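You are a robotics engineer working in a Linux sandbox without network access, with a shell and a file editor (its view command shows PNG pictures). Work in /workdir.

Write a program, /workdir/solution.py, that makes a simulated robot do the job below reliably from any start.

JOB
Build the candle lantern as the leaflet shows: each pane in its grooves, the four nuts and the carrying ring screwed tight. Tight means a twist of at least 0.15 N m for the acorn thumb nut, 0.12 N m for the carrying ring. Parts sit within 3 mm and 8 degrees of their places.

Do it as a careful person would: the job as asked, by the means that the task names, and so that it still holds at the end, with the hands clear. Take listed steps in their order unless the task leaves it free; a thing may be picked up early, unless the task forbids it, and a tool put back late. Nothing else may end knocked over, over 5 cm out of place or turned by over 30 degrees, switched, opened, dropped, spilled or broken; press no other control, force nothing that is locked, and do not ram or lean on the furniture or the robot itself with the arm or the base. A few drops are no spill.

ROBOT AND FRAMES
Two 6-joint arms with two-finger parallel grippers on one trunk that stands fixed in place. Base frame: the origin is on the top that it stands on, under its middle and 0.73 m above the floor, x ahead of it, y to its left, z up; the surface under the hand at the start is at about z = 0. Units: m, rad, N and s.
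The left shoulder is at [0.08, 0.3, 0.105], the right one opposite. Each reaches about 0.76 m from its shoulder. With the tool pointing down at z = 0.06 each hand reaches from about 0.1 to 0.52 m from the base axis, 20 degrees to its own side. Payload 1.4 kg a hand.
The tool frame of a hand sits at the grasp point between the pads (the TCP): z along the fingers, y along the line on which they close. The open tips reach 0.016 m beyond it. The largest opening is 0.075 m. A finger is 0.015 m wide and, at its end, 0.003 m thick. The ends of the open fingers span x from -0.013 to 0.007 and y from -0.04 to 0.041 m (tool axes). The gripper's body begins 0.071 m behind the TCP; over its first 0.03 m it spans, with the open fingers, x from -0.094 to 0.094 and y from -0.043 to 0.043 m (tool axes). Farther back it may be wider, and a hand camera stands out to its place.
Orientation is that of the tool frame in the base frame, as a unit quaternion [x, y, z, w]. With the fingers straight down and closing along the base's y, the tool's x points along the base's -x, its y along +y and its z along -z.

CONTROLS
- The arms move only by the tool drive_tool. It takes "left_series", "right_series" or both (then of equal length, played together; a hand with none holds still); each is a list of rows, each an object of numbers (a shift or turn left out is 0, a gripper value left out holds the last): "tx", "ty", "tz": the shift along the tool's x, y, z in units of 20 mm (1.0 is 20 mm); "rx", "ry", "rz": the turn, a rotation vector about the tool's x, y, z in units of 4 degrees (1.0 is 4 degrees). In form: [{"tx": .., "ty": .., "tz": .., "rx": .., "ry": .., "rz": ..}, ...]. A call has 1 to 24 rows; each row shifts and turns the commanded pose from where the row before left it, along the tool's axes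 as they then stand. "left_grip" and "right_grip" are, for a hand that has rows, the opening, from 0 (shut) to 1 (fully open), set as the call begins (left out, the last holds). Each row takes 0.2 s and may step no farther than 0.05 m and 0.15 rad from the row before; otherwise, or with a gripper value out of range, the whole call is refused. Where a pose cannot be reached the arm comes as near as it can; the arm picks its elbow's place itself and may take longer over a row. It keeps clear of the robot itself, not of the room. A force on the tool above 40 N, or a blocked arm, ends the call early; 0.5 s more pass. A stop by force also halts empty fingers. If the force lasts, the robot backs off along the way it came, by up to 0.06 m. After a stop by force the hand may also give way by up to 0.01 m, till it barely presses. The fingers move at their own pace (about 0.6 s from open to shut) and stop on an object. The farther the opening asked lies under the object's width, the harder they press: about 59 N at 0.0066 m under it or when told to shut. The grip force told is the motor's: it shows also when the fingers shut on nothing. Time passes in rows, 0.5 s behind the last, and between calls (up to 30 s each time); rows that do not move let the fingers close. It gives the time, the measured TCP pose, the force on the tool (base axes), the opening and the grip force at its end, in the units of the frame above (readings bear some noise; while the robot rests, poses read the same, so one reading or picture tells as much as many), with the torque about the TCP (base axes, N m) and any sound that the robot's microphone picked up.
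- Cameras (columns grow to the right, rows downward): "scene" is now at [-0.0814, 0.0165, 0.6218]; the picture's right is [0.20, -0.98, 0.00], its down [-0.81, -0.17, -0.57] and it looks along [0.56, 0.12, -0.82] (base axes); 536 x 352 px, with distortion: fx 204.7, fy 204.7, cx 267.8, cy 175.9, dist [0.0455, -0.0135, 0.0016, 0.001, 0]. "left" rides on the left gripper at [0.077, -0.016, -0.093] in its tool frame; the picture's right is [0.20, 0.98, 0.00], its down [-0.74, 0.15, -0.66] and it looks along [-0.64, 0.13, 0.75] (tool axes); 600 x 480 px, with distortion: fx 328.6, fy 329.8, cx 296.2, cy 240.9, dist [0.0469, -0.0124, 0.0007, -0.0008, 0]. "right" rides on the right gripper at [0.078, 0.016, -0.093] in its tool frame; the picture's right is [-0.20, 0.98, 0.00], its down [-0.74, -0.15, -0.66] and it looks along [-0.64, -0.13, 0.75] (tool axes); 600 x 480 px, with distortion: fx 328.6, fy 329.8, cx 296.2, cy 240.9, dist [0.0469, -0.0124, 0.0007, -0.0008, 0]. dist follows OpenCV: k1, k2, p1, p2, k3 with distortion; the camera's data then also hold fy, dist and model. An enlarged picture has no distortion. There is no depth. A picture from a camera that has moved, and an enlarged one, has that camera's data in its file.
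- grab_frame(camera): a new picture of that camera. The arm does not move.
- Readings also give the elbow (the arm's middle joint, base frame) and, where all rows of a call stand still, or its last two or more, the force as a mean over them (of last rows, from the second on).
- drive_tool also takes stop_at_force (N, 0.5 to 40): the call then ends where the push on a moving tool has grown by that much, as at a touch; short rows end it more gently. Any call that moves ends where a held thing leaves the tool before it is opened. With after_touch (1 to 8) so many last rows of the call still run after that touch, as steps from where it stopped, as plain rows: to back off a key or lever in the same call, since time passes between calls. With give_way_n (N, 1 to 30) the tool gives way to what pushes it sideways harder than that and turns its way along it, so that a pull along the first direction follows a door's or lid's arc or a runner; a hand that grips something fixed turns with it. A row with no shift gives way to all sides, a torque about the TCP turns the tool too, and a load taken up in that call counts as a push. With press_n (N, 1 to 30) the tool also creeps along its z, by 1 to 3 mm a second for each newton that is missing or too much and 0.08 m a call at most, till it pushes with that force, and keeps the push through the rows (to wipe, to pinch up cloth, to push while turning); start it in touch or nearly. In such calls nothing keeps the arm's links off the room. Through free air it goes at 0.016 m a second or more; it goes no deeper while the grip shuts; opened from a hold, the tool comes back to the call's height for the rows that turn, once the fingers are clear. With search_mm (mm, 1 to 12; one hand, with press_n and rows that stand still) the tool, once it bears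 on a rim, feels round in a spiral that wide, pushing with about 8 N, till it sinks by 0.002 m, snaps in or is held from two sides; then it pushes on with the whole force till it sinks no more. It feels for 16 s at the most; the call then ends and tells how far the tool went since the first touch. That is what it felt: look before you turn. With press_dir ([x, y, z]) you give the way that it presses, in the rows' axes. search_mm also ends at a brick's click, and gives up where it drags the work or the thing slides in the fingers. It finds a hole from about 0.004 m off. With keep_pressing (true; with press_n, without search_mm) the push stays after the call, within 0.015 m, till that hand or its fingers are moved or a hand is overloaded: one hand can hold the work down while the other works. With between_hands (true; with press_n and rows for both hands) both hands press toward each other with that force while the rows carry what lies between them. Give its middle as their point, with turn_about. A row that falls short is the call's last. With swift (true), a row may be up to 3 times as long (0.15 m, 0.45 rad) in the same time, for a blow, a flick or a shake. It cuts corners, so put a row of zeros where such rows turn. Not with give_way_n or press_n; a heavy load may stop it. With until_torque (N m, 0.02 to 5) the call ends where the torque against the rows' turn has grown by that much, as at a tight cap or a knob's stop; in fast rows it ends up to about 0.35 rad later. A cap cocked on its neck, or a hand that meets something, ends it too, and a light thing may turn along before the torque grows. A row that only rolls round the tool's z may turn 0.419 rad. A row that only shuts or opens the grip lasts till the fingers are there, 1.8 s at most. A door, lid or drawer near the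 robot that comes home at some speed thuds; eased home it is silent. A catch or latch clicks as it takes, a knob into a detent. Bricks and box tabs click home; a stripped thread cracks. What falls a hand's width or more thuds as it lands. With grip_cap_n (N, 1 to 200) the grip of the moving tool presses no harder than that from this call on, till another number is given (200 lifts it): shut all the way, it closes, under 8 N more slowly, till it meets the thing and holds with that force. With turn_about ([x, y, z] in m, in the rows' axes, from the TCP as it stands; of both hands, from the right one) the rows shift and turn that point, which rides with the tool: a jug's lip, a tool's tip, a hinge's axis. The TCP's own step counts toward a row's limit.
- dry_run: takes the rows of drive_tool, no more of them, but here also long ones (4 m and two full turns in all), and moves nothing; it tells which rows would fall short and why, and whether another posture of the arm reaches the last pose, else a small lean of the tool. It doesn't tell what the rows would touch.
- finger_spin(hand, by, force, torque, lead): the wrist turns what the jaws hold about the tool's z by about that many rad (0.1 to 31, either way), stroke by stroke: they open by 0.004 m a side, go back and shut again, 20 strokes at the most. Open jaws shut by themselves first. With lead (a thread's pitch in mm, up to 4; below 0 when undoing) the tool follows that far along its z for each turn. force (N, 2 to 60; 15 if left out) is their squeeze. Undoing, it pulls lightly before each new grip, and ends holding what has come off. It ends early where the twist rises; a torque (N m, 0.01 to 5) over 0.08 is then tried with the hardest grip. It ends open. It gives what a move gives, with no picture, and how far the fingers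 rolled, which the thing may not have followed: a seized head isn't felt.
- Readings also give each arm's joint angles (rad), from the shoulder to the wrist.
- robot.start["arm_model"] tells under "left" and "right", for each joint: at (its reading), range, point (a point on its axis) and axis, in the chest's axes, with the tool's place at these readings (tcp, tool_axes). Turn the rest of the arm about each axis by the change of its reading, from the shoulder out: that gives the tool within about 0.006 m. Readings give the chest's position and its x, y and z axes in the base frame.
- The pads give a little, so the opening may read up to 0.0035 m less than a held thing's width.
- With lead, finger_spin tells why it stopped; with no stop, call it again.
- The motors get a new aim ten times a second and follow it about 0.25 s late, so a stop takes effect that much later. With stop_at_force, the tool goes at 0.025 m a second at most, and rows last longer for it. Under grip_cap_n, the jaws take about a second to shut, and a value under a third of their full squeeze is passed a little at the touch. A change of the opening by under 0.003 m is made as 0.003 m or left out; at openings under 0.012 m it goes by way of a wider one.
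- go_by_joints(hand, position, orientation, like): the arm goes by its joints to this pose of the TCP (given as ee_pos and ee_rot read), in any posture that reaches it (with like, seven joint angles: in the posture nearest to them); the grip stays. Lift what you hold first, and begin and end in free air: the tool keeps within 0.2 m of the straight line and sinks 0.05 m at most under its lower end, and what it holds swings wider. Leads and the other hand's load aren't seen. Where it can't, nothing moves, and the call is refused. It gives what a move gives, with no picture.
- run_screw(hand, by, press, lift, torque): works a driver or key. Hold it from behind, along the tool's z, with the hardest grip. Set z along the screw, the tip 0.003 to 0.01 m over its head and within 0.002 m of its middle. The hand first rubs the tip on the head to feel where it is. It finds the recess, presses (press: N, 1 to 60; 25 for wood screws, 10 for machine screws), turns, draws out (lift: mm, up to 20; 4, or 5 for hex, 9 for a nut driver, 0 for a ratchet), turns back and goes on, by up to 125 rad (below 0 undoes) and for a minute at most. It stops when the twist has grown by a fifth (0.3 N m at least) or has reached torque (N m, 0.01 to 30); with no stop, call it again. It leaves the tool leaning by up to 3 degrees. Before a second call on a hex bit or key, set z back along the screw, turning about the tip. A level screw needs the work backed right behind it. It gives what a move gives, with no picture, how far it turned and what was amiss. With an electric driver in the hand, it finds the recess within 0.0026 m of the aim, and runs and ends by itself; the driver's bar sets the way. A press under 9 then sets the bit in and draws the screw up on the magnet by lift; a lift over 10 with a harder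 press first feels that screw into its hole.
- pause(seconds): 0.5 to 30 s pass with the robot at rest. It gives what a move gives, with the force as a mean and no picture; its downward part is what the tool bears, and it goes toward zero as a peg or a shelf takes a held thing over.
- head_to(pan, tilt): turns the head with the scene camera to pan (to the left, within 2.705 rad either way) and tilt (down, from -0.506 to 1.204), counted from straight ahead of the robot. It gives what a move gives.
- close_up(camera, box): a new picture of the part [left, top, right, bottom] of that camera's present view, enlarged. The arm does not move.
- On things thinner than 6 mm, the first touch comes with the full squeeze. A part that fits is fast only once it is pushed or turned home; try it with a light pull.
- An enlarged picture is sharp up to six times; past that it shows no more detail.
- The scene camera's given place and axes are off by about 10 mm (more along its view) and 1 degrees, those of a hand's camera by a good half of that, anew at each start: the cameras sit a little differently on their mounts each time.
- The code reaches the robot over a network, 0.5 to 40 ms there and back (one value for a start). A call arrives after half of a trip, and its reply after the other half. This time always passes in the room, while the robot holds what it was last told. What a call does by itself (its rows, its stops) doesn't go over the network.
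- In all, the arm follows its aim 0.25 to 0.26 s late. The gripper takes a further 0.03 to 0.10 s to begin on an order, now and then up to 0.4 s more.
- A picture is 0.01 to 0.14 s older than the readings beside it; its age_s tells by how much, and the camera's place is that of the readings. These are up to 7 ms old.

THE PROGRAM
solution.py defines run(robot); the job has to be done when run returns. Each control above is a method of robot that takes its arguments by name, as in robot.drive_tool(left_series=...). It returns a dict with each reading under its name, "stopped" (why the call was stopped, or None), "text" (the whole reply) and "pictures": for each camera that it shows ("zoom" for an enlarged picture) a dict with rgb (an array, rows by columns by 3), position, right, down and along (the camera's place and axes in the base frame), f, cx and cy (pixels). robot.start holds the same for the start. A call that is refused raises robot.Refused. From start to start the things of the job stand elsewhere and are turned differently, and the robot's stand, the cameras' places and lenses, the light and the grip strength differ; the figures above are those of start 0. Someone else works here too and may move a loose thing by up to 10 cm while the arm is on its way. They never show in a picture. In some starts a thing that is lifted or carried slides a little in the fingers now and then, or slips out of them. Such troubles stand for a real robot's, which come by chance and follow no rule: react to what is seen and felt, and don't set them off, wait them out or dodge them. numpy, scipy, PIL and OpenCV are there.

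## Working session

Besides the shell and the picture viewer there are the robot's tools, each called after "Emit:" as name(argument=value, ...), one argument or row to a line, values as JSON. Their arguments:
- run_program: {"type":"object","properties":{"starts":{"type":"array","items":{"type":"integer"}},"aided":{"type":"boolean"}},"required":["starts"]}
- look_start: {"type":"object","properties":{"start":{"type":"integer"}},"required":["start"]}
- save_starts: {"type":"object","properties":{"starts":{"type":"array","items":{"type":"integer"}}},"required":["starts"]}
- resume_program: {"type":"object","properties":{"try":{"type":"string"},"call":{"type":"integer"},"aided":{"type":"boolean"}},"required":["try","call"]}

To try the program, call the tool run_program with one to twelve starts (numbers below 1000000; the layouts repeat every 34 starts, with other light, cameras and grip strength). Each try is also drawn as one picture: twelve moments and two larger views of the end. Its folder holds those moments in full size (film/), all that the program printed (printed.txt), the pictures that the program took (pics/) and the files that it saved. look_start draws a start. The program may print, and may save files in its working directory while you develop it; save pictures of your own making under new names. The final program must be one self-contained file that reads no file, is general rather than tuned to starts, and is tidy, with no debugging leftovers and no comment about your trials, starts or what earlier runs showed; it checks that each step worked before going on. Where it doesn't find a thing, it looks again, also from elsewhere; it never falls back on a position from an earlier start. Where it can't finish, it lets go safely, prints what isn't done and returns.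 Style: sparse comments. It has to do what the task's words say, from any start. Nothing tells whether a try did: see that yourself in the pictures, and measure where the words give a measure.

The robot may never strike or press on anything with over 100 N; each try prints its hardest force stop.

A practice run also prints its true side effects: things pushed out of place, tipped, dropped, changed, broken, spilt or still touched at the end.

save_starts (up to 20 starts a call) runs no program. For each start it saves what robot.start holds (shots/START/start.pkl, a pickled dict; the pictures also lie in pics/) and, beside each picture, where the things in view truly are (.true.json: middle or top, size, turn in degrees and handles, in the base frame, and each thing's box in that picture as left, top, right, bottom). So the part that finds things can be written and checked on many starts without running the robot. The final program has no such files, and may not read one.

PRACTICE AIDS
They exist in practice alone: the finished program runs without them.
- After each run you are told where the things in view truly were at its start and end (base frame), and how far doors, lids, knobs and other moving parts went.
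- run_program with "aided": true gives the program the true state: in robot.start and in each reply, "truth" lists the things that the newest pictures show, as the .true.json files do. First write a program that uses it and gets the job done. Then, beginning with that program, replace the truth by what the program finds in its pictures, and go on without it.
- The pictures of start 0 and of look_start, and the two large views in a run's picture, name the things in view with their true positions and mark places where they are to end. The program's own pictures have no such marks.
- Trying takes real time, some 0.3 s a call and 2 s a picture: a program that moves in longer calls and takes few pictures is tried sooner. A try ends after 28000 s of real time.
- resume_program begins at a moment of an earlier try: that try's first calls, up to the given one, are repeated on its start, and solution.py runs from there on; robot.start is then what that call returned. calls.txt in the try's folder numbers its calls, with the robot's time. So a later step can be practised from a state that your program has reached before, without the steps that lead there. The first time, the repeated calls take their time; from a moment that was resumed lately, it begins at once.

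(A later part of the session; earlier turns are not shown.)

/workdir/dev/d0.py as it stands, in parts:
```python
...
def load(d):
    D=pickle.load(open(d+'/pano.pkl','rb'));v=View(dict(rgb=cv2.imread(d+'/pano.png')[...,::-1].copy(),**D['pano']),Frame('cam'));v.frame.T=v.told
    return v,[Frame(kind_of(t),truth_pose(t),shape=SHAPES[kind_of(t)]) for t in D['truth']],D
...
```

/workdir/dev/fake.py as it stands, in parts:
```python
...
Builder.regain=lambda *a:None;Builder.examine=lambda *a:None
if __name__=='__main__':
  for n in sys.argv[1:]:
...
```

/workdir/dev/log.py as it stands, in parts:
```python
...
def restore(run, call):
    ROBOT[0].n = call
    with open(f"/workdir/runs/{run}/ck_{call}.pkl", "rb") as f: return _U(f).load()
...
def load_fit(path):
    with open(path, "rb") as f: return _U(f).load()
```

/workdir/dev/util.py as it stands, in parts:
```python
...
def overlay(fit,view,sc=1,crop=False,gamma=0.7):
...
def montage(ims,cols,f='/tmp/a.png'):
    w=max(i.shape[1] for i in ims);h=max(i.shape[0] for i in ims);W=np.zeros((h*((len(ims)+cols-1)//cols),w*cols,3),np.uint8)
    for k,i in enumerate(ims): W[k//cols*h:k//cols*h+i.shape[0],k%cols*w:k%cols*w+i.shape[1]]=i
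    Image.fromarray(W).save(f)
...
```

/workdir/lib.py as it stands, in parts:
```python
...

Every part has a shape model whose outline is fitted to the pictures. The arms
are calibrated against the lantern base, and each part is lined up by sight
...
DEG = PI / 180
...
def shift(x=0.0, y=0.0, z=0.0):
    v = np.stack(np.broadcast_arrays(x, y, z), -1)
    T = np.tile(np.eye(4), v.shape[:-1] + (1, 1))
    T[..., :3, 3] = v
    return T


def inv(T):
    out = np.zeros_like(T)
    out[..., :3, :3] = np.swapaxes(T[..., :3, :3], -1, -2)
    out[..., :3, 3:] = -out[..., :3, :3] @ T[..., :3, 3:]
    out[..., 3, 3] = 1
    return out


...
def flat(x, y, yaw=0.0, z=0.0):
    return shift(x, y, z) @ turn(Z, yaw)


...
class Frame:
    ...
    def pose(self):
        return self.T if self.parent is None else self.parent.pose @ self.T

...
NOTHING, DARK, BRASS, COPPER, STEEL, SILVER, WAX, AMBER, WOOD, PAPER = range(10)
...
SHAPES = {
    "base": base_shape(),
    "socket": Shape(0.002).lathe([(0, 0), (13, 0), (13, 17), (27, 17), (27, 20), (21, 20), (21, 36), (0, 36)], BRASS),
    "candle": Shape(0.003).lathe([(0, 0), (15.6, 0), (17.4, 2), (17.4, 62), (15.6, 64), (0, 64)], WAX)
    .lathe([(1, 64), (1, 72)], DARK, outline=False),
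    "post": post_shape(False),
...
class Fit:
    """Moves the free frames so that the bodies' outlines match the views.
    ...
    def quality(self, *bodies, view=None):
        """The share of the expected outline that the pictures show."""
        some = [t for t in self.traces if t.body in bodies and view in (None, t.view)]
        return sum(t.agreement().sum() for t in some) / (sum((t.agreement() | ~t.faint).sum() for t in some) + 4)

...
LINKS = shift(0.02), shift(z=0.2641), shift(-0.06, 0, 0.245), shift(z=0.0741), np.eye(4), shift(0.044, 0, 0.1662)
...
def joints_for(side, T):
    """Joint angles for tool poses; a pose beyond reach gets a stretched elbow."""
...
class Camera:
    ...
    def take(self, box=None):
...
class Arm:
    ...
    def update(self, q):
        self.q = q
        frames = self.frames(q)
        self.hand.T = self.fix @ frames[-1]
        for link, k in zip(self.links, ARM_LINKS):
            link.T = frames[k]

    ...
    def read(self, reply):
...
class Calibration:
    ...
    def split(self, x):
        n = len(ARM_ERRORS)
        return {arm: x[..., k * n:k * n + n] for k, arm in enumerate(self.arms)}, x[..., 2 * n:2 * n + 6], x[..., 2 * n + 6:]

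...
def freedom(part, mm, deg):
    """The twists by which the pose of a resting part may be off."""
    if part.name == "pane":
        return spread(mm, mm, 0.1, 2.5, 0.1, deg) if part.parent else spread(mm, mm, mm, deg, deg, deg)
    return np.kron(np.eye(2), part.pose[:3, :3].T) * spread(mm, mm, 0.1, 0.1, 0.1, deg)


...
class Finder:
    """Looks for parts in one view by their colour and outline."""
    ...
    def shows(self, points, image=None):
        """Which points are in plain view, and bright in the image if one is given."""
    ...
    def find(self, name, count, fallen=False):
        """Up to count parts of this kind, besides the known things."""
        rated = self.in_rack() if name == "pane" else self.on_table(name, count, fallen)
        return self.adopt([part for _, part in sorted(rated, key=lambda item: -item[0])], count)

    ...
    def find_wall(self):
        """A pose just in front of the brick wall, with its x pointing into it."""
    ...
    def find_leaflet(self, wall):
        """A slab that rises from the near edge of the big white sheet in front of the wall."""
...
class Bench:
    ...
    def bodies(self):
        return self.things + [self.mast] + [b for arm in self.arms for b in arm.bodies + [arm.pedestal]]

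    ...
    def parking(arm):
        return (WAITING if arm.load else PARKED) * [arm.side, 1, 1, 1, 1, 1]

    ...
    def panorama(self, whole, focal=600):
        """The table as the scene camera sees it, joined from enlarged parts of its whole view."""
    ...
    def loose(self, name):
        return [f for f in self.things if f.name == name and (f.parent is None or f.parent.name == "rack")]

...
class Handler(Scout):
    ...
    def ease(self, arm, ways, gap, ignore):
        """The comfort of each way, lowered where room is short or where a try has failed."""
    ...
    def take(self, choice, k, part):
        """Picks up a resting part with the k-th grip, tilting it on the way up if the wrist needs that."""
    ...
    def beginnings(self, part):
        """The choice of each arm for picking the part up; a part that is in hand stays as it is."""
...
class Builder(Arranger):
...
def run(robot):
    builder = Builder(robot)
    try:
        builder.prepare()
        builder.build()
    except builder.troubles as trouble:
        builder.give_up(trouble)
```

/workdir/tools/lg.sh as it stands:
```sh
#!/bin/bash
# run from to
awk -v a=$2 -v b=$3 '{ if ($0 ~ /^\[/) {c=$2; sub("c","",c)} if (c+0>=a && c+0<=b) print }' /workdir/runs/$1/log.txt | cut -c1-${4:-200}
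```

```bash
cd /workdir; cat src/50_detect.py
```

```text
# ----------------------------------------------------------- finding things

def toppled(name, *angles):
    turns = turn(X, np.array(angles) * DEG)
    return shift(z=-apply(turns, SHAPES[name].corners)[..., Z].min(1)) @ turns


WORKSPACE = np.array(list(itertools.product((-0.1, 0.72), (-0.66, 0.66), (0, 0.1))))
STILL = np.eye(4)[None]
ROUND = turn(Z, degrees(0, 345, 15))
FOUR_WAYS = ROUND[::6]
TWO_WAYS = ROUND[::12]
COUNTS = {"roof": 1, "pane": 4, "post": 4, "socket": 1, "candle": 1, "ring": 1, "nut": 4}
# How each thing stands on the table, in all the turns that change its look, and how small parts lie after a fall.
RESTS = {"base": turn(Z, degrees(0, 85, 5)), "roof": turn(Z, degrees(0, 85, 5)), "rack": turn(Z, degrees(0, 355, 5)),
         "post": turn(Z, degrees(-90, 85, 5)) @ shift(-POST_LENGTH / 2, 0, POST_HALF) @ turn(Y, PI / 2) @ turn(Z, PI),
         "socket": STILL, "candle": STILL, "nut": STILL, "ring": ROUND[:12]}
TOPPLED = {"socket": toppled("socket", 50.5), "candle": toppled("candle", 90),
           "nut": toppled("nut", 90, 121), "ring": toppled("ring", 100.5)}
# How a pane comes to rest over its slot: straight, cocked, or leaning on a neighbour.
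FALLEN = np.r_[STILL, shift(z=0.012) @ turn(Y, degrees(-16, 16, 32)), shift(z=0.021) @ turn(X, degrees(-24, 24, 48))]
IN_SLOT = spread(0.7, 0.4, 0.1, 2.5, 0.2, 0.3)


def table_grid(step):
    return np.column_stack(grid(*(np.arange(WORKSPACE[0, k], WORKSPACE[-1, k], step) for k in (X, Y)), [0.0]))


def quadratic(u, v):
    return np.stack([1 + 0 * u, u, v, u * u, u * v, v * v], -1)


def freedom(part, mm, deg):
    """The twists by which the pose of a resting part may be off."""
    if part.name == "pane":
        return spread(mm, mm, 0.1, 2.5, 0.1, deg) if part.parent else spread(mm, mm, mm, deg, deg, deg)
    return np.kron(np.eye(2), part.pose[:3, :3].T) * spread(mm, mm, 0.1, 0.1, 0.1, deg)


def centre(part):
    return apply(part.pose, part.shape.core)


def is_toppled(part):
    return part.name in TOPPLED and part.parent is None and lean_of(part.T) > 0.5


def empty_slots(rack, panes):
    slots = rack.pose @ np.array(SLOTS)
    return slots[[all(norm(centre(f) - apply(T, f.shape.core)) > 0.02 for f in panes) for T in slots]]


class Finder:
    """Looks for parts in one view by their colour and outline."""

    def __init__(self, view, known):
        self.view, self.known = view, list(known)
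        logs = np.log(cv2.GaussianBlur(view.rgb.astype(np.float32), (0, 0), 0.8) + 10)
        floor = self.in_sight(table_grid(0.01))
        if len(floor) < 20:
            raise Trouble("the table is out of sight")
        uv = view.project(floor)
        seen, terms = view.sample(uv[None], logs)[0], quadratic(*(uv / view.size - 0.5).T)
        off = seen - np.median(seen, 0)
        for tolerance in (0.2, 0.12, 0.1):
            weighted = terms.T / (1 + np.sum(off ** 2, 1) / tolerance ** 2) ** 2
            surface = np.linalg.solve(weighted @ terms + np.diag([0, 1, 1, 3, 3, 3]), weighted @ seen)
            off = seen - terms @ surface
        table = quadratic(*np.meshgrid(*[np.linspace(-0.5, 0.5, 40)] * 2)) @ surface
        r, g, b = np.moveaxis(logs - cv2.resize(table.astype(np.float32), view.size), 2, 0)
        light, red, yellow = (r + g + b) / 3, r - g, g - b
        self.maps = {DARK: ramp(-light, 0, 0.35) * ramp(-yellow, 0.02, 0.11),
                     COPPER: ramp(red, 0.12, 0.26) * ramp(red - yellow, -0.08, 0.04),
                     BRASS: ramp(yellow, 0.08, 0.24) * ramp(yellow - red, -0.05, 0.07),
                     WAX: ramp(light - 2 * red, 0.1, 0.3) * ramp(-red, -0.02, 0.03)}
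        self.maps[AMBER] = self.maps[BRASS]

    @property
    def eye(self):
        return self.view.frame.pose[:3, 3]

    def shows(self, points, image=None):
        """Which points are in plain view, and bright in the image if one is given."""
        local = apply(inv(self.view.frame.pose), points)
        uv = self.view.pixel(local)
        keep = (local[:, 2] > 0.04) & self.view.inside(uv)
        if image is not None:
            keep[keep] = image[tuple(np.rint(uv[keep]).astype(int).T[::-1])] > 0.35
        points, solids = points[keep], Solids(self.known, self.known, None)
        first = [solids.cast(self.eye, part)[0] for part in np.array_split(points, len(points) // 1500 + 1)]
        keep[keep] = np.concatenate(first) > norm(points - self.eye)
        return keep

    def in_sight(self, points, image=None):
        return points[self.shows(points, image)]

    def guesses(self, shape, rests, count):
        """The poses at which the picture best shows the shape's material inside its outline and none outside."""
        stuff, anchor = shape.stuff[0], shape.core
        image, size = self.maps[stuff], norm(np.ptp(shape.corners, axis=0))
        step = np.clip(size / 40, 0.0015, 0.004)
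        seeds = self.in_sight(table_grid(step) + [0, 0, apply(rests[0], anchor)[2]], cv2.blur(image, (5, 5)))
        cells = np.unique(np.floor(seeds / 0.06), axis=0, return_inverse=True)[1].ravel()
        found = []
        for cell in np.unique(cells):
            points = seeds[cells == cell]
            if len(points) < 6:
                continue
            middle, uv = points.mean(0), np.rint(self.view.project(points)).astype(np.int32)
            for rest in rests:
                body = Frame("guess", shift(*middle - apply(rest, anchor)) @ rest, shape=shape)
                bands = self.bands(body, max(step, 0.0018)) - self.view.project(middle)
                index = np.clip(uv[:, None, None] + np.rint(bands).astype(np.int32), 0, self.view.size - 1)
                score = image[index[..., 1], index[..., 0]].mean(2) @ [1, -1]
                found.append((score.max(), shift(*points[score.argmax()] - middle) @ body.T))
        best = []
        for score, T in sorted(found, key=lambda item: -item[0]):
            if score > 0.3 and len(best) < count and all(norm(apply(T, anchor) - apply(B, anchor)) > 0.018 for _, B in best):
                best.append((score, T))
        return best

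    def bands(self, body, width):
        rows, _, faint = visible_outline(body, self.eye, Solids([body], clear=None))
        rows = rows[(rows[:, 9] == body.shape.stuff[0]) & ~faint]
        if body.shape.stuff[0] == WAX:  # in the shade it looks like the table
            height = apply(body.T, rows[:, :3])[:, 2]
            rows = rows[height > 0.45 * height.max()]
        rows = rows[np.linspace(0, len(rows) - 1, 50).astype(int)]
        points, R = apply(body.T, rows[:, :3]), body.T[:3, :3]
        across = unit(np.cross(rows[:, 3:6] @ R.T, points - self.eye))
        across *= width * np.sign(np.sum(across * (rows[:, 6:9] @ R.T), 1))[:, None]
        return self.view.project(np.array([points - across, points + across]))

    def confirm(self, parts, free):
        fit = Fit([self.view], [parts], free, self.known, [1])
        return fit.quality(*parts)

    def is_new(self, part):
        """Whether the part lies apart from all known things."""
        return all(norm(centre(f) - centre(part)) > 0.018 and f.shape.distance(apply(inv(f.pose), centre(part))) > 0.003
                   for f in self.known)

    def adopt(self, parts, count):
        """Makes the first parts known that are new, so many at most."""
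        first = len(self.known)
        for part in parts:
            if len(self.known) < first + count and self.is_new(part):
                self.known.append(part)
        return self.known[first:]

    def on_table(self, name, count, fallen):
        """Rated sightings of a kind of part on the table."""
        shape = SHAPES[name]
        for k, rests in enumerate([RESTS[name]] + [ROUND @ T for T in TOPPLED.get(name, ()) if fallen]):
            for (score, T), flip in itertools.product(self.guesses(shape, rests, count + 3), TWO_WAYS if k else STILL):
                middle = shift(*apply(T, shape.core))
                part = Frame(name, middle @ flip @ inv(middle) @ T, shape=shape)
                quality = self.confirm([part], {part: freedom(part, 3, 10 if k else 4)})
                log("guess", name, k, score, quality, centre(part)[:2], yaw_of(part.T) / DEG)
                if quality > 0.5 and score + quality > 1.15:
                    yield 0.5 * score + quality - 0.03 * bool(k), part

    def in_rack(self):
        """Rated sightings of panes that have fallen back into the rack, one for each slot at most."""
        for rack in [f for f in self.known if f.name == "rack"]:
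            for slot in empty_slots(rack, [f for f in self.known if f.name == "pane"]):
                panes = [Frame("pane", slot @ T, shape=SHAPES["pane"]) for T in FALLEN]
                qualities = [self.confirm([pane], {pane: spread(5, 2, 2, 3, 2.5, 1.5)}) for pane in panes]
                log("guess", "pane", np.array(qualities), mmdeg(to_twist(inv(slot) @ panes[np.argmax(qualities)].T)))
                if max(qualities) > 0.5:
                    yield max(qualities), panes[np.argmax(qualities)]

    def find(self, name, count, fallen=False):
        """Up to count parts of this kind, besides the known things."""
        rated = self.in_rack() if name == "pane" else self.on_table(name, count, fallen)
        return self.adopt([part for _, part in sorted(rated, key=lambda item: -item[0])], count)

    def find_rack(self, slots, earlier):
        """The rack, by the panes that stand in these slots, and those panes."""
        loaded = Shape()
        for T in slots:
            loaded.solid(apply(T, SHAPES["pane"].corners), AMBER, cloud=False)
        loaded.solid(SHAPES["rack"].corners, WOOD, False, False)
        best, found = 0, []
        for score, T in [(0.45, f.T) for f in earlier] + (self.guesses(loaded, RESTS["rack"], 3) if slots else []):
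            rack = Frame("rack", T, shape=SHAPES["rack"])
            panes = [Frame("pane", slot, rack, SHAPES["pane"]) for slot in slots]
            quality = self.confirm([rack] + panes, {rack: freedom(rack, 4, 3), **{pane: IN_SLOT for pane in panes}})
            log("guess", "rack", score, quality, rack.T[:2, 3])
            if score + quality > 1 and quality > best:
                best, found = quality, [rack] + panes
        self.known += found
        return found

    def find_wall(self):
        """A pose just in front of the brick wall, with its x pointing into it."""
        points = self.in_sight(np.column_stack(grid(np.arange(0, 1.2, 0.015), np.arange(-1, 1, 0.015), [0.0])))
        brick, paper = (self.view.sample(self.view.project(points)[None], self.maps[stuff])[0] for stuff in (COPPER, WAX))
        yaws, distances = degrees(-80, 80, 2), np.arange(0.3, 1.3, 0.01)
        scores = [((points @ turn(Z, yaw)[:3, X])[:, None] > distances).T @ (brick - 0.3 * (1 - paper)) for yaw in yaws]
        i, j = np.unravel_index(np.argmax(scores), np.shape(scores))
        return turn(Z, yaws[i]) @ shift(distances[j] - 0.07)

    def find_leaflet(self, wall):
        """A slab that rises from the near edge of the big white sheet in front of the wall."""
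        white = cv2.morphologyEx(np.uint8(self.maps[WAX] > 0.5), cv2.MORPH_CLOSE, np.ones((5, 5)))
        patches = cv2.connectedComponents(cv2.morphologyEx(white, cv2.MORPH_OPEN, np.ones((9, 9))))[1]
        points = np.column_stack(grid(np.arange(-0.36, 0, 0.004), np.arange(-0.9, 0.9, 0.004), [0.0]))
        points = points[self.shows(apply(wall, points), patches)]
        patch = patches[tuple(np.rint(self.view.project(apply(wall, points))).astype(int).T[::-1])]
        points = points[patch == np.bincount(patch, minlength=1).argmax()]
        edge = apply(wall, points[np.unique(points[:, Y], return_index=True)[1]])
        if len(edge) < 25:
            return []
        a, b = edge[:-20], edge[20:]
        on_line = abs(np.einsum("kij,kj->ki", edge - a[:, None], unit(np.cross(b - a, [0, 0, 1])))) < 0.007
        a, *_, b = edge[on_line[on_line.sum(1).argmax()]]
        half = norm(b - a) / 2 + 0.015
        corners = [(x + 0.15 * z, y, z) for x in (0, 0.1) for y in (-half, half) for z in (0, 0.3)]
        pose = flat(*(a + b)[:2] / 2, np.arctan2(a[X] - b[X], b[Y] - a[Y]))
        return [Frame("leaflet", pose, shape=Shape().solid(corners, PAPER, outline=False))]
```

```bash
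cd /workdir; sed -n 500,520p runs/047_start83/log.txt | cut -c1-200; sed -n 1005,1012p runs/047_start83/calls.txt | cut -c1-300; cat > dev/k3.py <<'E'
from util import *
import lib,json
def pic(f):
    d=json.load(open(f+'.json'));d['rgb']=np.array(Image.open(f+'.png').convert('RGB'));return d
class Replay:
    Refused=KeyError
    def __init__(s,run,first):
        import glob;s.start=pickle.load(open('/workdir/shots/%d/start.pkl'%(int(run.split('start')[1])%34),'rb'))
        s.start['pictures']={k:pic(f'/workdir/runs/{run}/pics/000_{k}') for k in('scene','left','right')}
        s.files=[f[:-4] for f in sorted(glob.glob(f'/workdir/runs/{run}/pics/*.png'),key=lambda f:int(f.split('/')[-1].split('_')[0])) if int(f.split('/')[-1].split('_')[0])>=first]
    def grab_frame(s,camera):return dict(pictures={camera:pic(s.files.pop(0))})
    def close_up(s,camera,box):return dict(pictures={'zoom':pic(s.files.pop(0))})
def log(*a,**k):print(*a)
lib.log=log;lib.mmdeg=mmdeg
if __name__=='__main__':
    b=Builder(Replay(sys.argv[1],int(sys.argv[2])))
    for a in b.arms:a.update(b.parking(a))
    v=b.head.take();b.head.frame.T=v.told;b.left.wall=b.right.wall=Finder(v,b.bodies()).find_wall()
    whole=b.head.take();L=Finder(whole,b.bodies()).find_leaflet(b.left.wall);print(b.left.wall[:2,3],[l.T[:2,3] for l in L])
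    f=Finder(b.panorama(whole),b.bodies()+L)
    print(f.find('base',1))
    base=Frame('base',flat(.266,-.01,-14*DEG),shape=SHAPES['base']);fit=Fit([f.view],[[base]],{base:freedom(base,6,4)},f.known);print(fit.quality(base),base.T[:3,3])
    montage([overlay(fit,f.view),np.uint8(255*f.maps[DARK])[...,None].repeat(3,2)],2)
E
python3 dev/k3.py 047_start88 8
```

```text
   !! 1007 drive_tool None ["left hand out of reach, approached as far as the arm can: row 16 (row 16: the arm can't take that pose from this posture; short by 0.031 m and 0.087 rad)"]
[798 c1007 4529s cpu148] TROUBLE the left arm falls short
[799 c1010 4533s cpu148] regain nut [[0.   0.28 0.   0.19 0.24 0.41 0.   0.24 0.   0.  ]
 [0.77 0.79 0.77 0.58 0.62 0.6  0.43 0.43 0.54 0.77]] [ 0.88 -0.41 -0.16  1.46 -1.   -0.74]
Traceback (most recent call last):
  File "solution.py", line 2676, in persist
    self.recover(last, attempt % 3 == 0)
    ~~~~~~~~~~~~^^^^^^^^^^^^^^^^^^^^^^^^
  File "solution.py", line 2668, in recover
    self.survey()
    ~~~~~~~~~~~^^
  File "solution.py", line 1525, in survey
    self.park(arm)
    ~~~~~~~~~^^^^^
  File "solution.py", line 1405, in park
    self.travel(arm, self.parking(arm))
    ~~~~~~~~~~~^^^^^^^^^^^^^^^^^^^^^^^^
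  File "solution.py", line 1393, in travel
    if arm.play(path[1:], 0.7 if arm.load else 1.0, gap=gap):
       ~~~~~~~~^^^^^^^^^^^^^^^^^^^^^^^^^^^^^^^^^^^^^^^^^^^^^
  File "solution.py", line 923, in play
1005 1950.9 s drive_tool
1006 1950.9 s close_up
1007 1956.8 s drive_tool
1008 1958.2 s drive_tool
1009 1958.2 s close_up
1010 1958.3 s close_up
1011 1961.6 s close_up
1012 1961.6 s close_up
[0.77 0.  ] [array([0.56, 0.14])]
guess base 0 0.7456971239298582 0.4969604863221885 [ 0.26 -0.01] 74.72524443698876
guess base 0 0.3269800543785095 0.1282051282051282 [-0.03  0.59] -0.5321424095495866
guess base 0 0.30941343307495117 0.1 [0.28 0.07] 73.02499536972375
[]
0.6200607902735562 [ 0.27 -0.01  0.  ]
```

View /tmp/a.png

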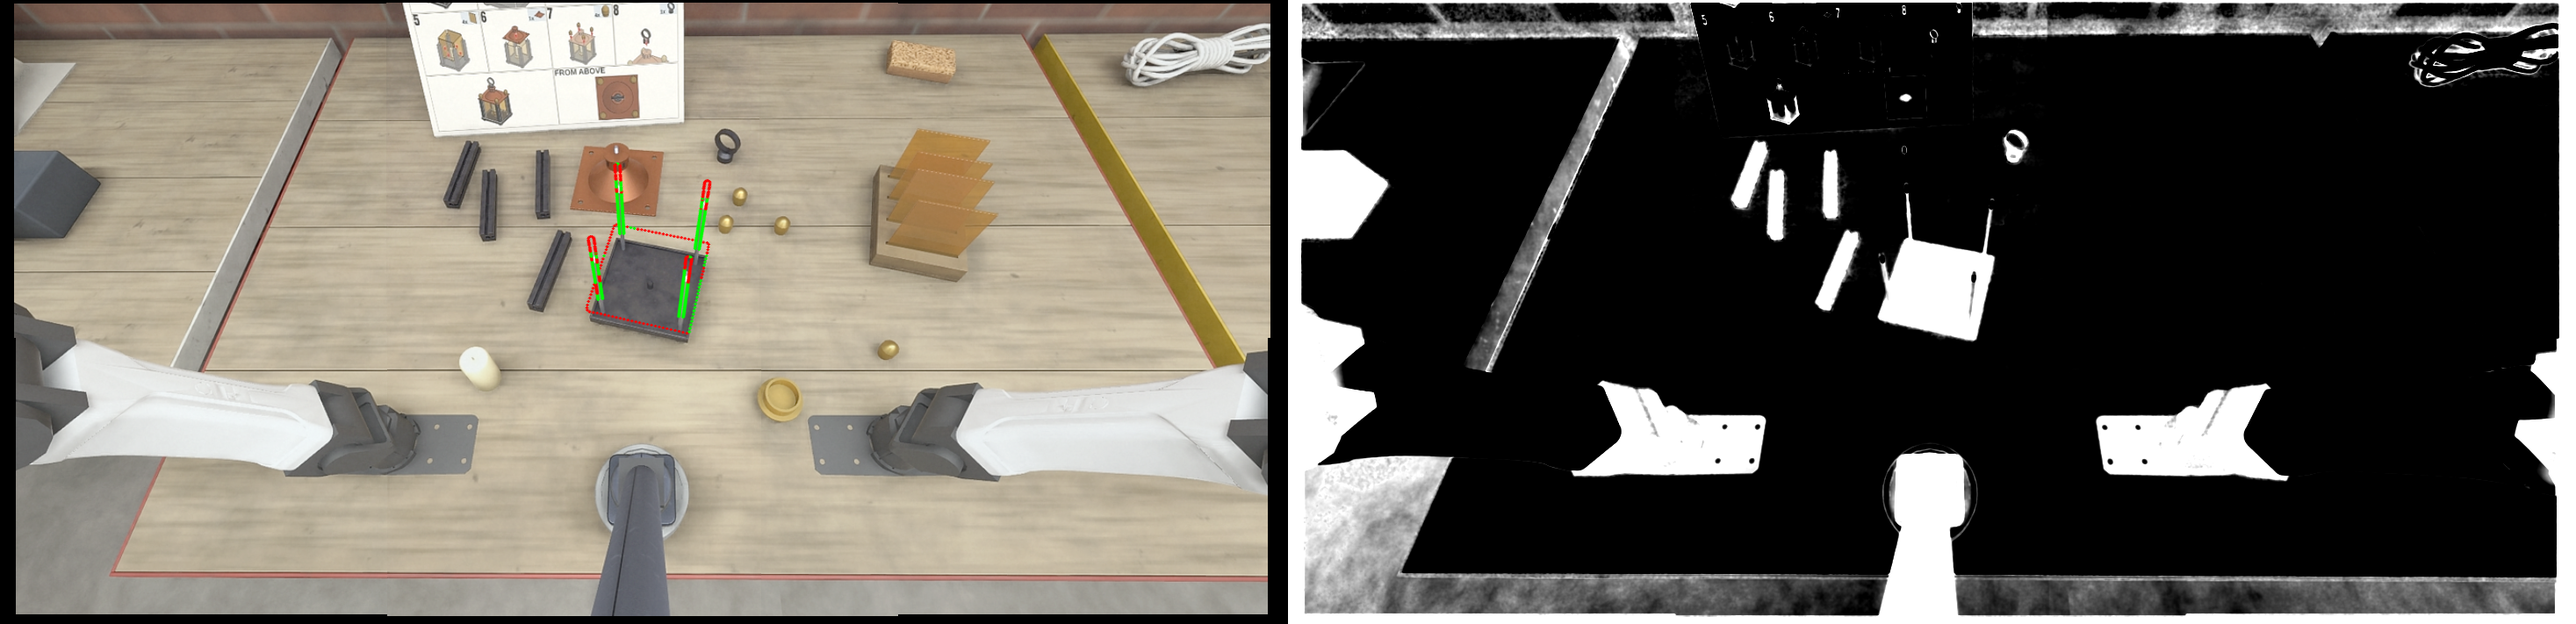

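```bash
cd /workdir; ls runs/047_start83/pics | tail -12; ls runs/047_start83/film runs/047_start83/ck_* | tail -22; cat > /tmp/t.py <<'E'
exec(open("lib.py").read()); exec(open("dev/log.py").read())
class R: pass
ROBOT[0]=R()
import glob
for f in sorted(glob.glob('runs/047_start83/F07*.pkl'))[-3:]+sorted(glob.glob('runs/047_start83/F08*.pkl'))[:1]:
    views,groups,free,others=load_fit(f)
    for o in others:
        if o.name=='left hand':print(f,o.pose[:3,3],o.pose[:3,2],joints_for(1,o.pose),(o.pose@inv(LINKS[5]))[:3,3])
E
python3 /tmp/t.py; tools/lg.sh 047_start99 70 346 170 | grep -v "near grip\|at grip\|^\[.*miss\|inspect\|room" | head -70
```

```text
958_zoom.json
958_zoom.png
959_zoom.json
959_zoom.png
964_zoom.json
964_zoom.png
965_right.json
965_right.png
970_zoom.json
970_zoom.png
972_zoom.json
972_zoom.png
runs/047_start83/ck_665.pkl
runs/047_start83/ck_68.pkl
runs/047_start83/ck_745.pkl
runs/047_start83/ck_783.pkl
runs/047_start83/ck_862.pkl
runs/047_start83/ck_90.pkl
runs/047_start83/ck_908.pkl
runs/047_start83/ck_987.pkl

runs/047_start83/film:
00_0s.png
01_54s.png
02_117s.png
03_175s.png
04_288s.png
05_454s.png
06_699s.png
07_914s.png
08_1128s.png
09_1322s.png
10_1622s.png
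11_1991s.png
runs/047_start83/F0796.pkl [-0.22  0.66  0.21] [-0.39  0.49 -0.78] [ 2.22  0.29  1.24  0.93 -0.02 -0.01] [-0.17  0.61  0.37]
runs/047_start83/F0797.pkl [0.09 0.1  0.25] [ 0.52 -0.55 -0.65] [-1.78 -0.6   1.86  1.3  -0.67 -1.07] [0.03 0.18 0.39]
runs/047_start83/F0799.pkl [0.14 0.16 0.6 ] [ 0.35 -0.87  0.35] [ 2.36 -0.37  1.25  4.22 -0.38 -2.75] [0.06 0.3  0.58]
runs/047_start83/F0801.pkl [0.14 0.16 0.6 ] [ 0.35 -0.87  0.35] [ 2.36 -0.37  1.25  4.22 -0.38 -2.75] [0.06 0.3  0.58]
[104 c72 289s cpu33] locate nut 0.848 [-0.14 -0.77 -0.   -0.01  0.   -0.05] [-0.88  0.5  -0.91 -0.24 -0.04  0.19]
[106 c74 292s cpu33] locate nut 0.854 [0.08 0.37 0.   0.   0.   0.28] [ 0.47 -0.24  0.48  0.01 -0.02 -0.01]
[112 c78 300s cpu33] gripped nut 21.1 30.5 0.0 [-2.4  2.5 -0.2]
[120 c86 324s cpu34] relocate ring 1 [0.22 0.14]
[121 c88 329s cpu34] locate ring 0.952 [-0.55 -0.09 -0.    0.   -0.    0.56] [-0.46  0.06 -0.36  0.08  0.02  0.01]
[123 c90 332s cpu34] locate ring 0.943 [-0.04 -0.58 -0.    0.01  0.01  0.  ] [-0.06  0.37 -0.11  0.07 -0.06 -0.02]
[128 c93 337s cpu34] gripped ring 8.2 40.6 0.0 [ 1.  -0.3 -0.6]
[132 c99 358s cpu35] relocate candle 0.2 None
[133 c101 367s cpu35] locate base 0.835 [-0.35 -0.19 -0.    0.   -0.   -0.28] [-0.26  0.08 -0.61  0.05 -0.28 -0.06]
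[135 c103 371s cpu35] locate base 0.823 [-0.1   0.03  0.    0.01 -0.    0.02] [ 0.16  0.06  0.12 -0.02 -0.07  0.02]
[140 c107 405s cpu35] dragged [-5.5 -1.5  0.3] [-0.72 -6.21  1.73  1.97  0.17  1.09]
[141 c119 439s cpu36] base False 0.859 [-12.08   0.37   0.01  -0.01  -0.02   4.17]
[170 c119 451s cpu47] survey {'roof': 1, 'pane': 4, 'post': 4, 'socket': 1, 'candle': 1, 'ring': 1, 'nut': 4}
[171 c119 451s cpu47] site 0.65 [ 0.22 -0.08] 59.541
[172 c119 451s cpu47] done place_base so0 ca0 po0 pa0 ro0 nu0 ri0
[173 c119 451s cpu47] plan socket 0.738 left [1.52, 1.5, 0.7, 0.73]
[174 c122 470s cpu48] locate socket 0.943 [-0.64 -1.32 -0.    0.   -0.   -0.  ] [-0.71  0.85 -0.55  0.02  0.17 -0.01]
[177 c125 473s cpu48] locate socket 0.931 [ 0.1   0.27  0.   -0.   -0.    0.01] [ 0.27 -0.17  0.42 -0.02  0.06  0.01]
[182 c127 476s cpu48] gripped socket 41.5 25.4 0.0 [ 0.1 -0.9  1. ]
[195 c140 504s cpu49] peck -1.067 0.0
[200 c148 522s cpu49] sits socket 0.912 [ 0.42 -0.19  2.58 -0.06  0.23  0.04]
[201 c150 524s cpu49] locate socket 0.923 [-0.38  0.72 -0.    0.   -0.    0.  ] [-1.58 -0.47 -2.79  0.09  0.15 -0.04]
[203 c152 527s cpu49] locate socket 0.943 [-0.12 -0.06 -0.    0.   -0.01  0.01] [-0.23  0.04 -0.3   0.01  0.09 -0.01]
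[209 c156 535s cpu49] gripped socket 41.5 25.7 0.0 [ 1.3 -1.7  1.3]
[212 c162 548s cpu50] sits socket 0.875 [0.12 0.56 0.05 0.02 0.4  0.04]
[213 c163 552s cpu50] done advance so1 ca0 po0 pa0 ro0 nu0 ri0
[214 c163 553s cpu50] plan candle 0.0 left [0.0, 0.0, 1.07, 1.14]
[215 c163 553s cpu50] relocate candle 0.2 None
[216 c163 553s cpu50] relocate candle 0.2 None
[217 c163 553s cpu50] TROUBLE the candle cannot be brought to its place
[218 c172 574s cpu51] base False 0.823 [ 0.47 -0.91  0.02 -0.02 -0.02  0.12]
[253 c172 588s cpu63] survey {'roof': 1, 'pane': 4, 'post': 4, 'socket': 0, 'candle': 0, 'ring': 1, 'nut': 4}
[262 c175 612s cpu65] search candle [0.14 0.3  0.01] []
[269 c177 618s cpu67] search candle [0.12 0.34 0.01] []
[270 c179 628s cpu67] search candle [0.08 0.36 0.01] []
[271 c181 634s cpu68] search candle [0.1  0.44 0.01] []
[280 c183 645s cpu69] search candle [0.12 0.26 0.01] []
[289 c185 651s cpu70] search candle [0.28 0.2  0.01] []
[290 c187 661s cpu70] search candle [0.12 0.52 0.01] []
[299 c189 669s cpu71] search candle [0.26 0.48 0.01] []
[311 c191 679s cpu72] search candle [0.28 0.14 0.01] []
[314 c193 687s cpu73] search candle [0.32 0.18 0.01] []
[315 c193 687s cpu73] TROUBLE no candle is to be seen
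[316 c202 704s cpu74] base False 0.823 [ 0.01  0.01  0.01 -0.02 -0.01 -0.  ]
[351 c202 717s cpu85] survey {'roof': 1, 'pane': 4, 'post': 4, 'socket': 0, 'candle': 0, 'ring': 1, 'nut': 4}
[352 c205 732s cpu86] search candle [0.14 0.3  0.01] []
[353 c207 736s cpu87] search candle [0.1  0.38 0.01] []
[354 c209 740s cpu87] search candle [0.12 0.42 0.01] []
[358 c211 746s cpu88] search candle [0.14 0.26 0.01] []
[367 c213 753s cpu90] search candle [0.28 0.2  0.01] [array([0.56, 0.36, 0.02])]
[368 c215 763s cpu90] examine candle
[371 c215 764s cpu90] wick [4029.7354, 14257.33]
[372 c215 764s cpu90] examined candle [0.56 0.36 0.02] 89.997
[373 c215 764s cpu90] plan candle 0.0 left [0.0, 0.0, 1.07, 1.05]
[374 c215 764s cpu90] relocate candle 0.2 None
[375 c215 764s cpu90] relocate candle 0.2 None
[376 c215 764s cpu90] TROUBLE the candle cannot be brought to its place
[377 c224 784s cpu91] base False 0.819 [ 0.01 -0.    0.01 -0.02 -0.01  0.  ]
[412 c224 797s cpu103] survey {'roof': 1, 'pane': 4, 'post': 4, 'socket': 0, 'candle': 0, 'ring': 1, 'nut': 4}
[423 c227 824s cpu105] search candle [0.54 0.36 0.01] []
[431 c229 832s cpu106] search candle [0.5  0.34 0.01] []
[436 c231 837s cpu107] search candle [0.54 0.28 0.01] []
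[441 c233 846s cpu108] search candle [0.52 0.1  0.01] []
[453 c235 854s cpu109] search candle [0.32 0.2  0.01] [array([0.54, 0.36, 0.02])]
[454 c237 861s cpu109] examine candle
[459 c237 861s cpu110] wick [19775.684, 3631.4717]
[460 c237 861s cpu110] examined candle [0.54 0.36 0.02] 90.004
[461 c237 861s cpu110] plan candle 0.0 left [0.0, 0.0, 1.07, 1.05]
[462 c237 861s cpu110] relocate candle 0.2 None
[463 c237 861s cpu110] relocate candle 0.2 None
```

View /workdir/runs/047_start83/film.png

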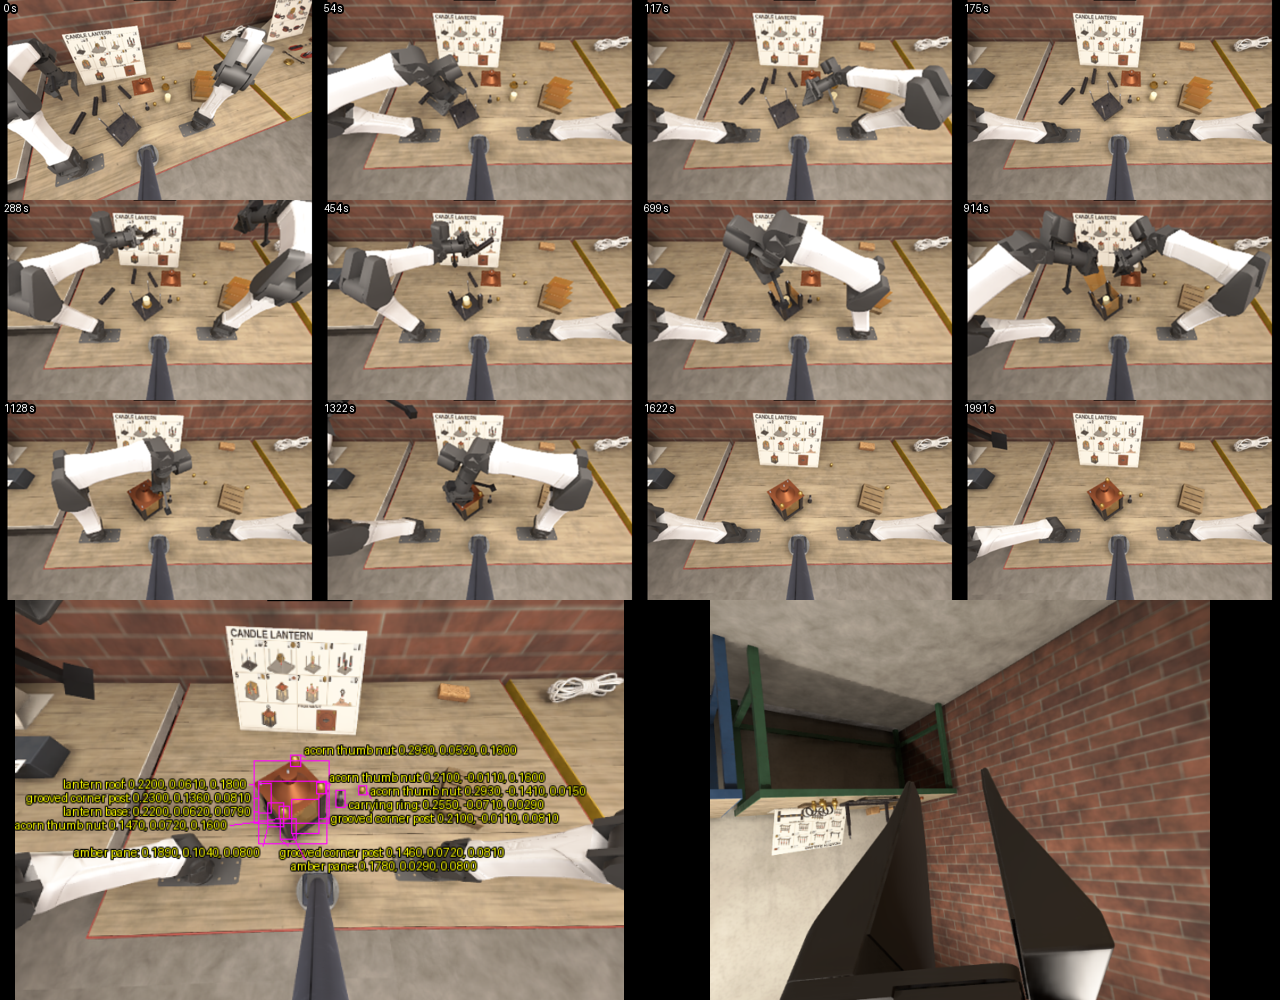

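```bash
cd /workdir; ls runs/047_start99/V* | head -3; cat > dev/k4.py <<'E'
exec(open("lib.py").read()); exec(open("dev/log.py").read())
class R: pass
ROBOT[0]=R()
def log(*a,**k):print(*a)
from PIL import Image
b=restore('047_start99',163);c=b.loose('candle')[0];print(c.T[:3,3],b.left.errors.round(3),b.head.frame.T[:3,3])
ims=[]
for k in(262,280):
    view,bodies,_=load_fit(f'runs/047_start99/V{k:04d}.pkl');f=Finder(view,bodies);print(f.find('candle',1,True),f.shows(np.array([[.142,.302,.032],[.142,.302,.06]])))
    ims.append(np.hstack([np.uint8(view.rgb),np.uint8(255*f.maps[WAX])[...,None].repeat(3,2)]))
Image.fromarray(np.vstack(ims)).save('/tmp/a.png')
for x in(.136,.139,.142,.145):
    c.T=shift(x,.302);print(x,[ch.ease.max().round(2) for ch in b.beginnings(c)])
E
python3 dev/k4.py; ls runs/047_start99/pics | sed -n 20,30p
```

```text
runs/047_start99/V0262.pkl
runs/047_start99/V0269.pkl
runs/047_start99/V0270.pkl
[ 0.13  0.31 -0.  ] [-0.01 -0.01  0.01 -0.04  0.04 -0.04  0.    0.   -0.    0.01  0.01  0.   -0.01  0.    0.    0.01 -0.01 -0.01 -0.    0.    0.    0.    0.01 -0.01] [-0.08  0.    0.61]
guess candle 1 0.539511501789093 0.45121951219512196 [0.5  0.27] 35.91567785981455
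guess candle 1 0.539511501789093 0.4875 [0.5  0.27] -143.87657931844407
guess candle 1 0.4897113125771284 0.23333333333333334 [0.16 0.24] -103.320793562969
guess candle 1 0.4897113125771284 0.2222222222222222 [0.16 0.24] 97.55322137322469
guess candle 1 0.48880430590361357 0.08860759493670886 [0.16 0.25] 161.45595396365204
guess candle 1 0.48880430590361357 0.07407407407407407 [0.18 0.23] -33.88911753341713
guess candle 1 0.44713258743286133 0.19444444444444445 [0.56 0.15] 84.16413937737565
guess candle 1 0.44713258743286133 0.29545454545454547 [0.56 0.14] -141.8830970895845
[] [ True  True]
guess candle 1 0.5190968886017799 0.16129032258064516 [0.16 0.25] 108.48255958932056
guess candle 1 0.5190968886017799 0.14516129032258066 [0.16 0.25] -71.3734694091054
guess candle 1 0.43568556010723114 0.2727272727272727 [0.13 0.25] -122.33642484068734
guess candle 1 0.43568556010723114 0.3090909090909091 [0.13 0.25] 60.19028158364345
guess candle 1 0.4315411448478699 0.15853658536585366 [0.15 0.24] 56.84981286739853
guess candle 1 0.4315411448478699 0.14814814814814814 [0.15 0.24] -123.57672519025088
guess candle 1 0.37212201952934265 0.05063291139240506 [0.15 0.26] 126.02517242897994
guess candle 1 0.37212201952934265 0.14285714285714285 [0.14 0.27] -33.902398221496135
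[] [ True  True]
0.136 [0.03, 0.0]
0.139 [0.19, 0.0]
0.142 [0.28, 0.0]
0.145 [0.44, 0.0]
014_zoom.png
015_zoom.json
015_zoom.png
016_zoom.json
016_zoom.png
018_zoom.json
018_zoom.png
022_zoom.json
022_zoom.png
024_zoom.json
024_zoom.png
```

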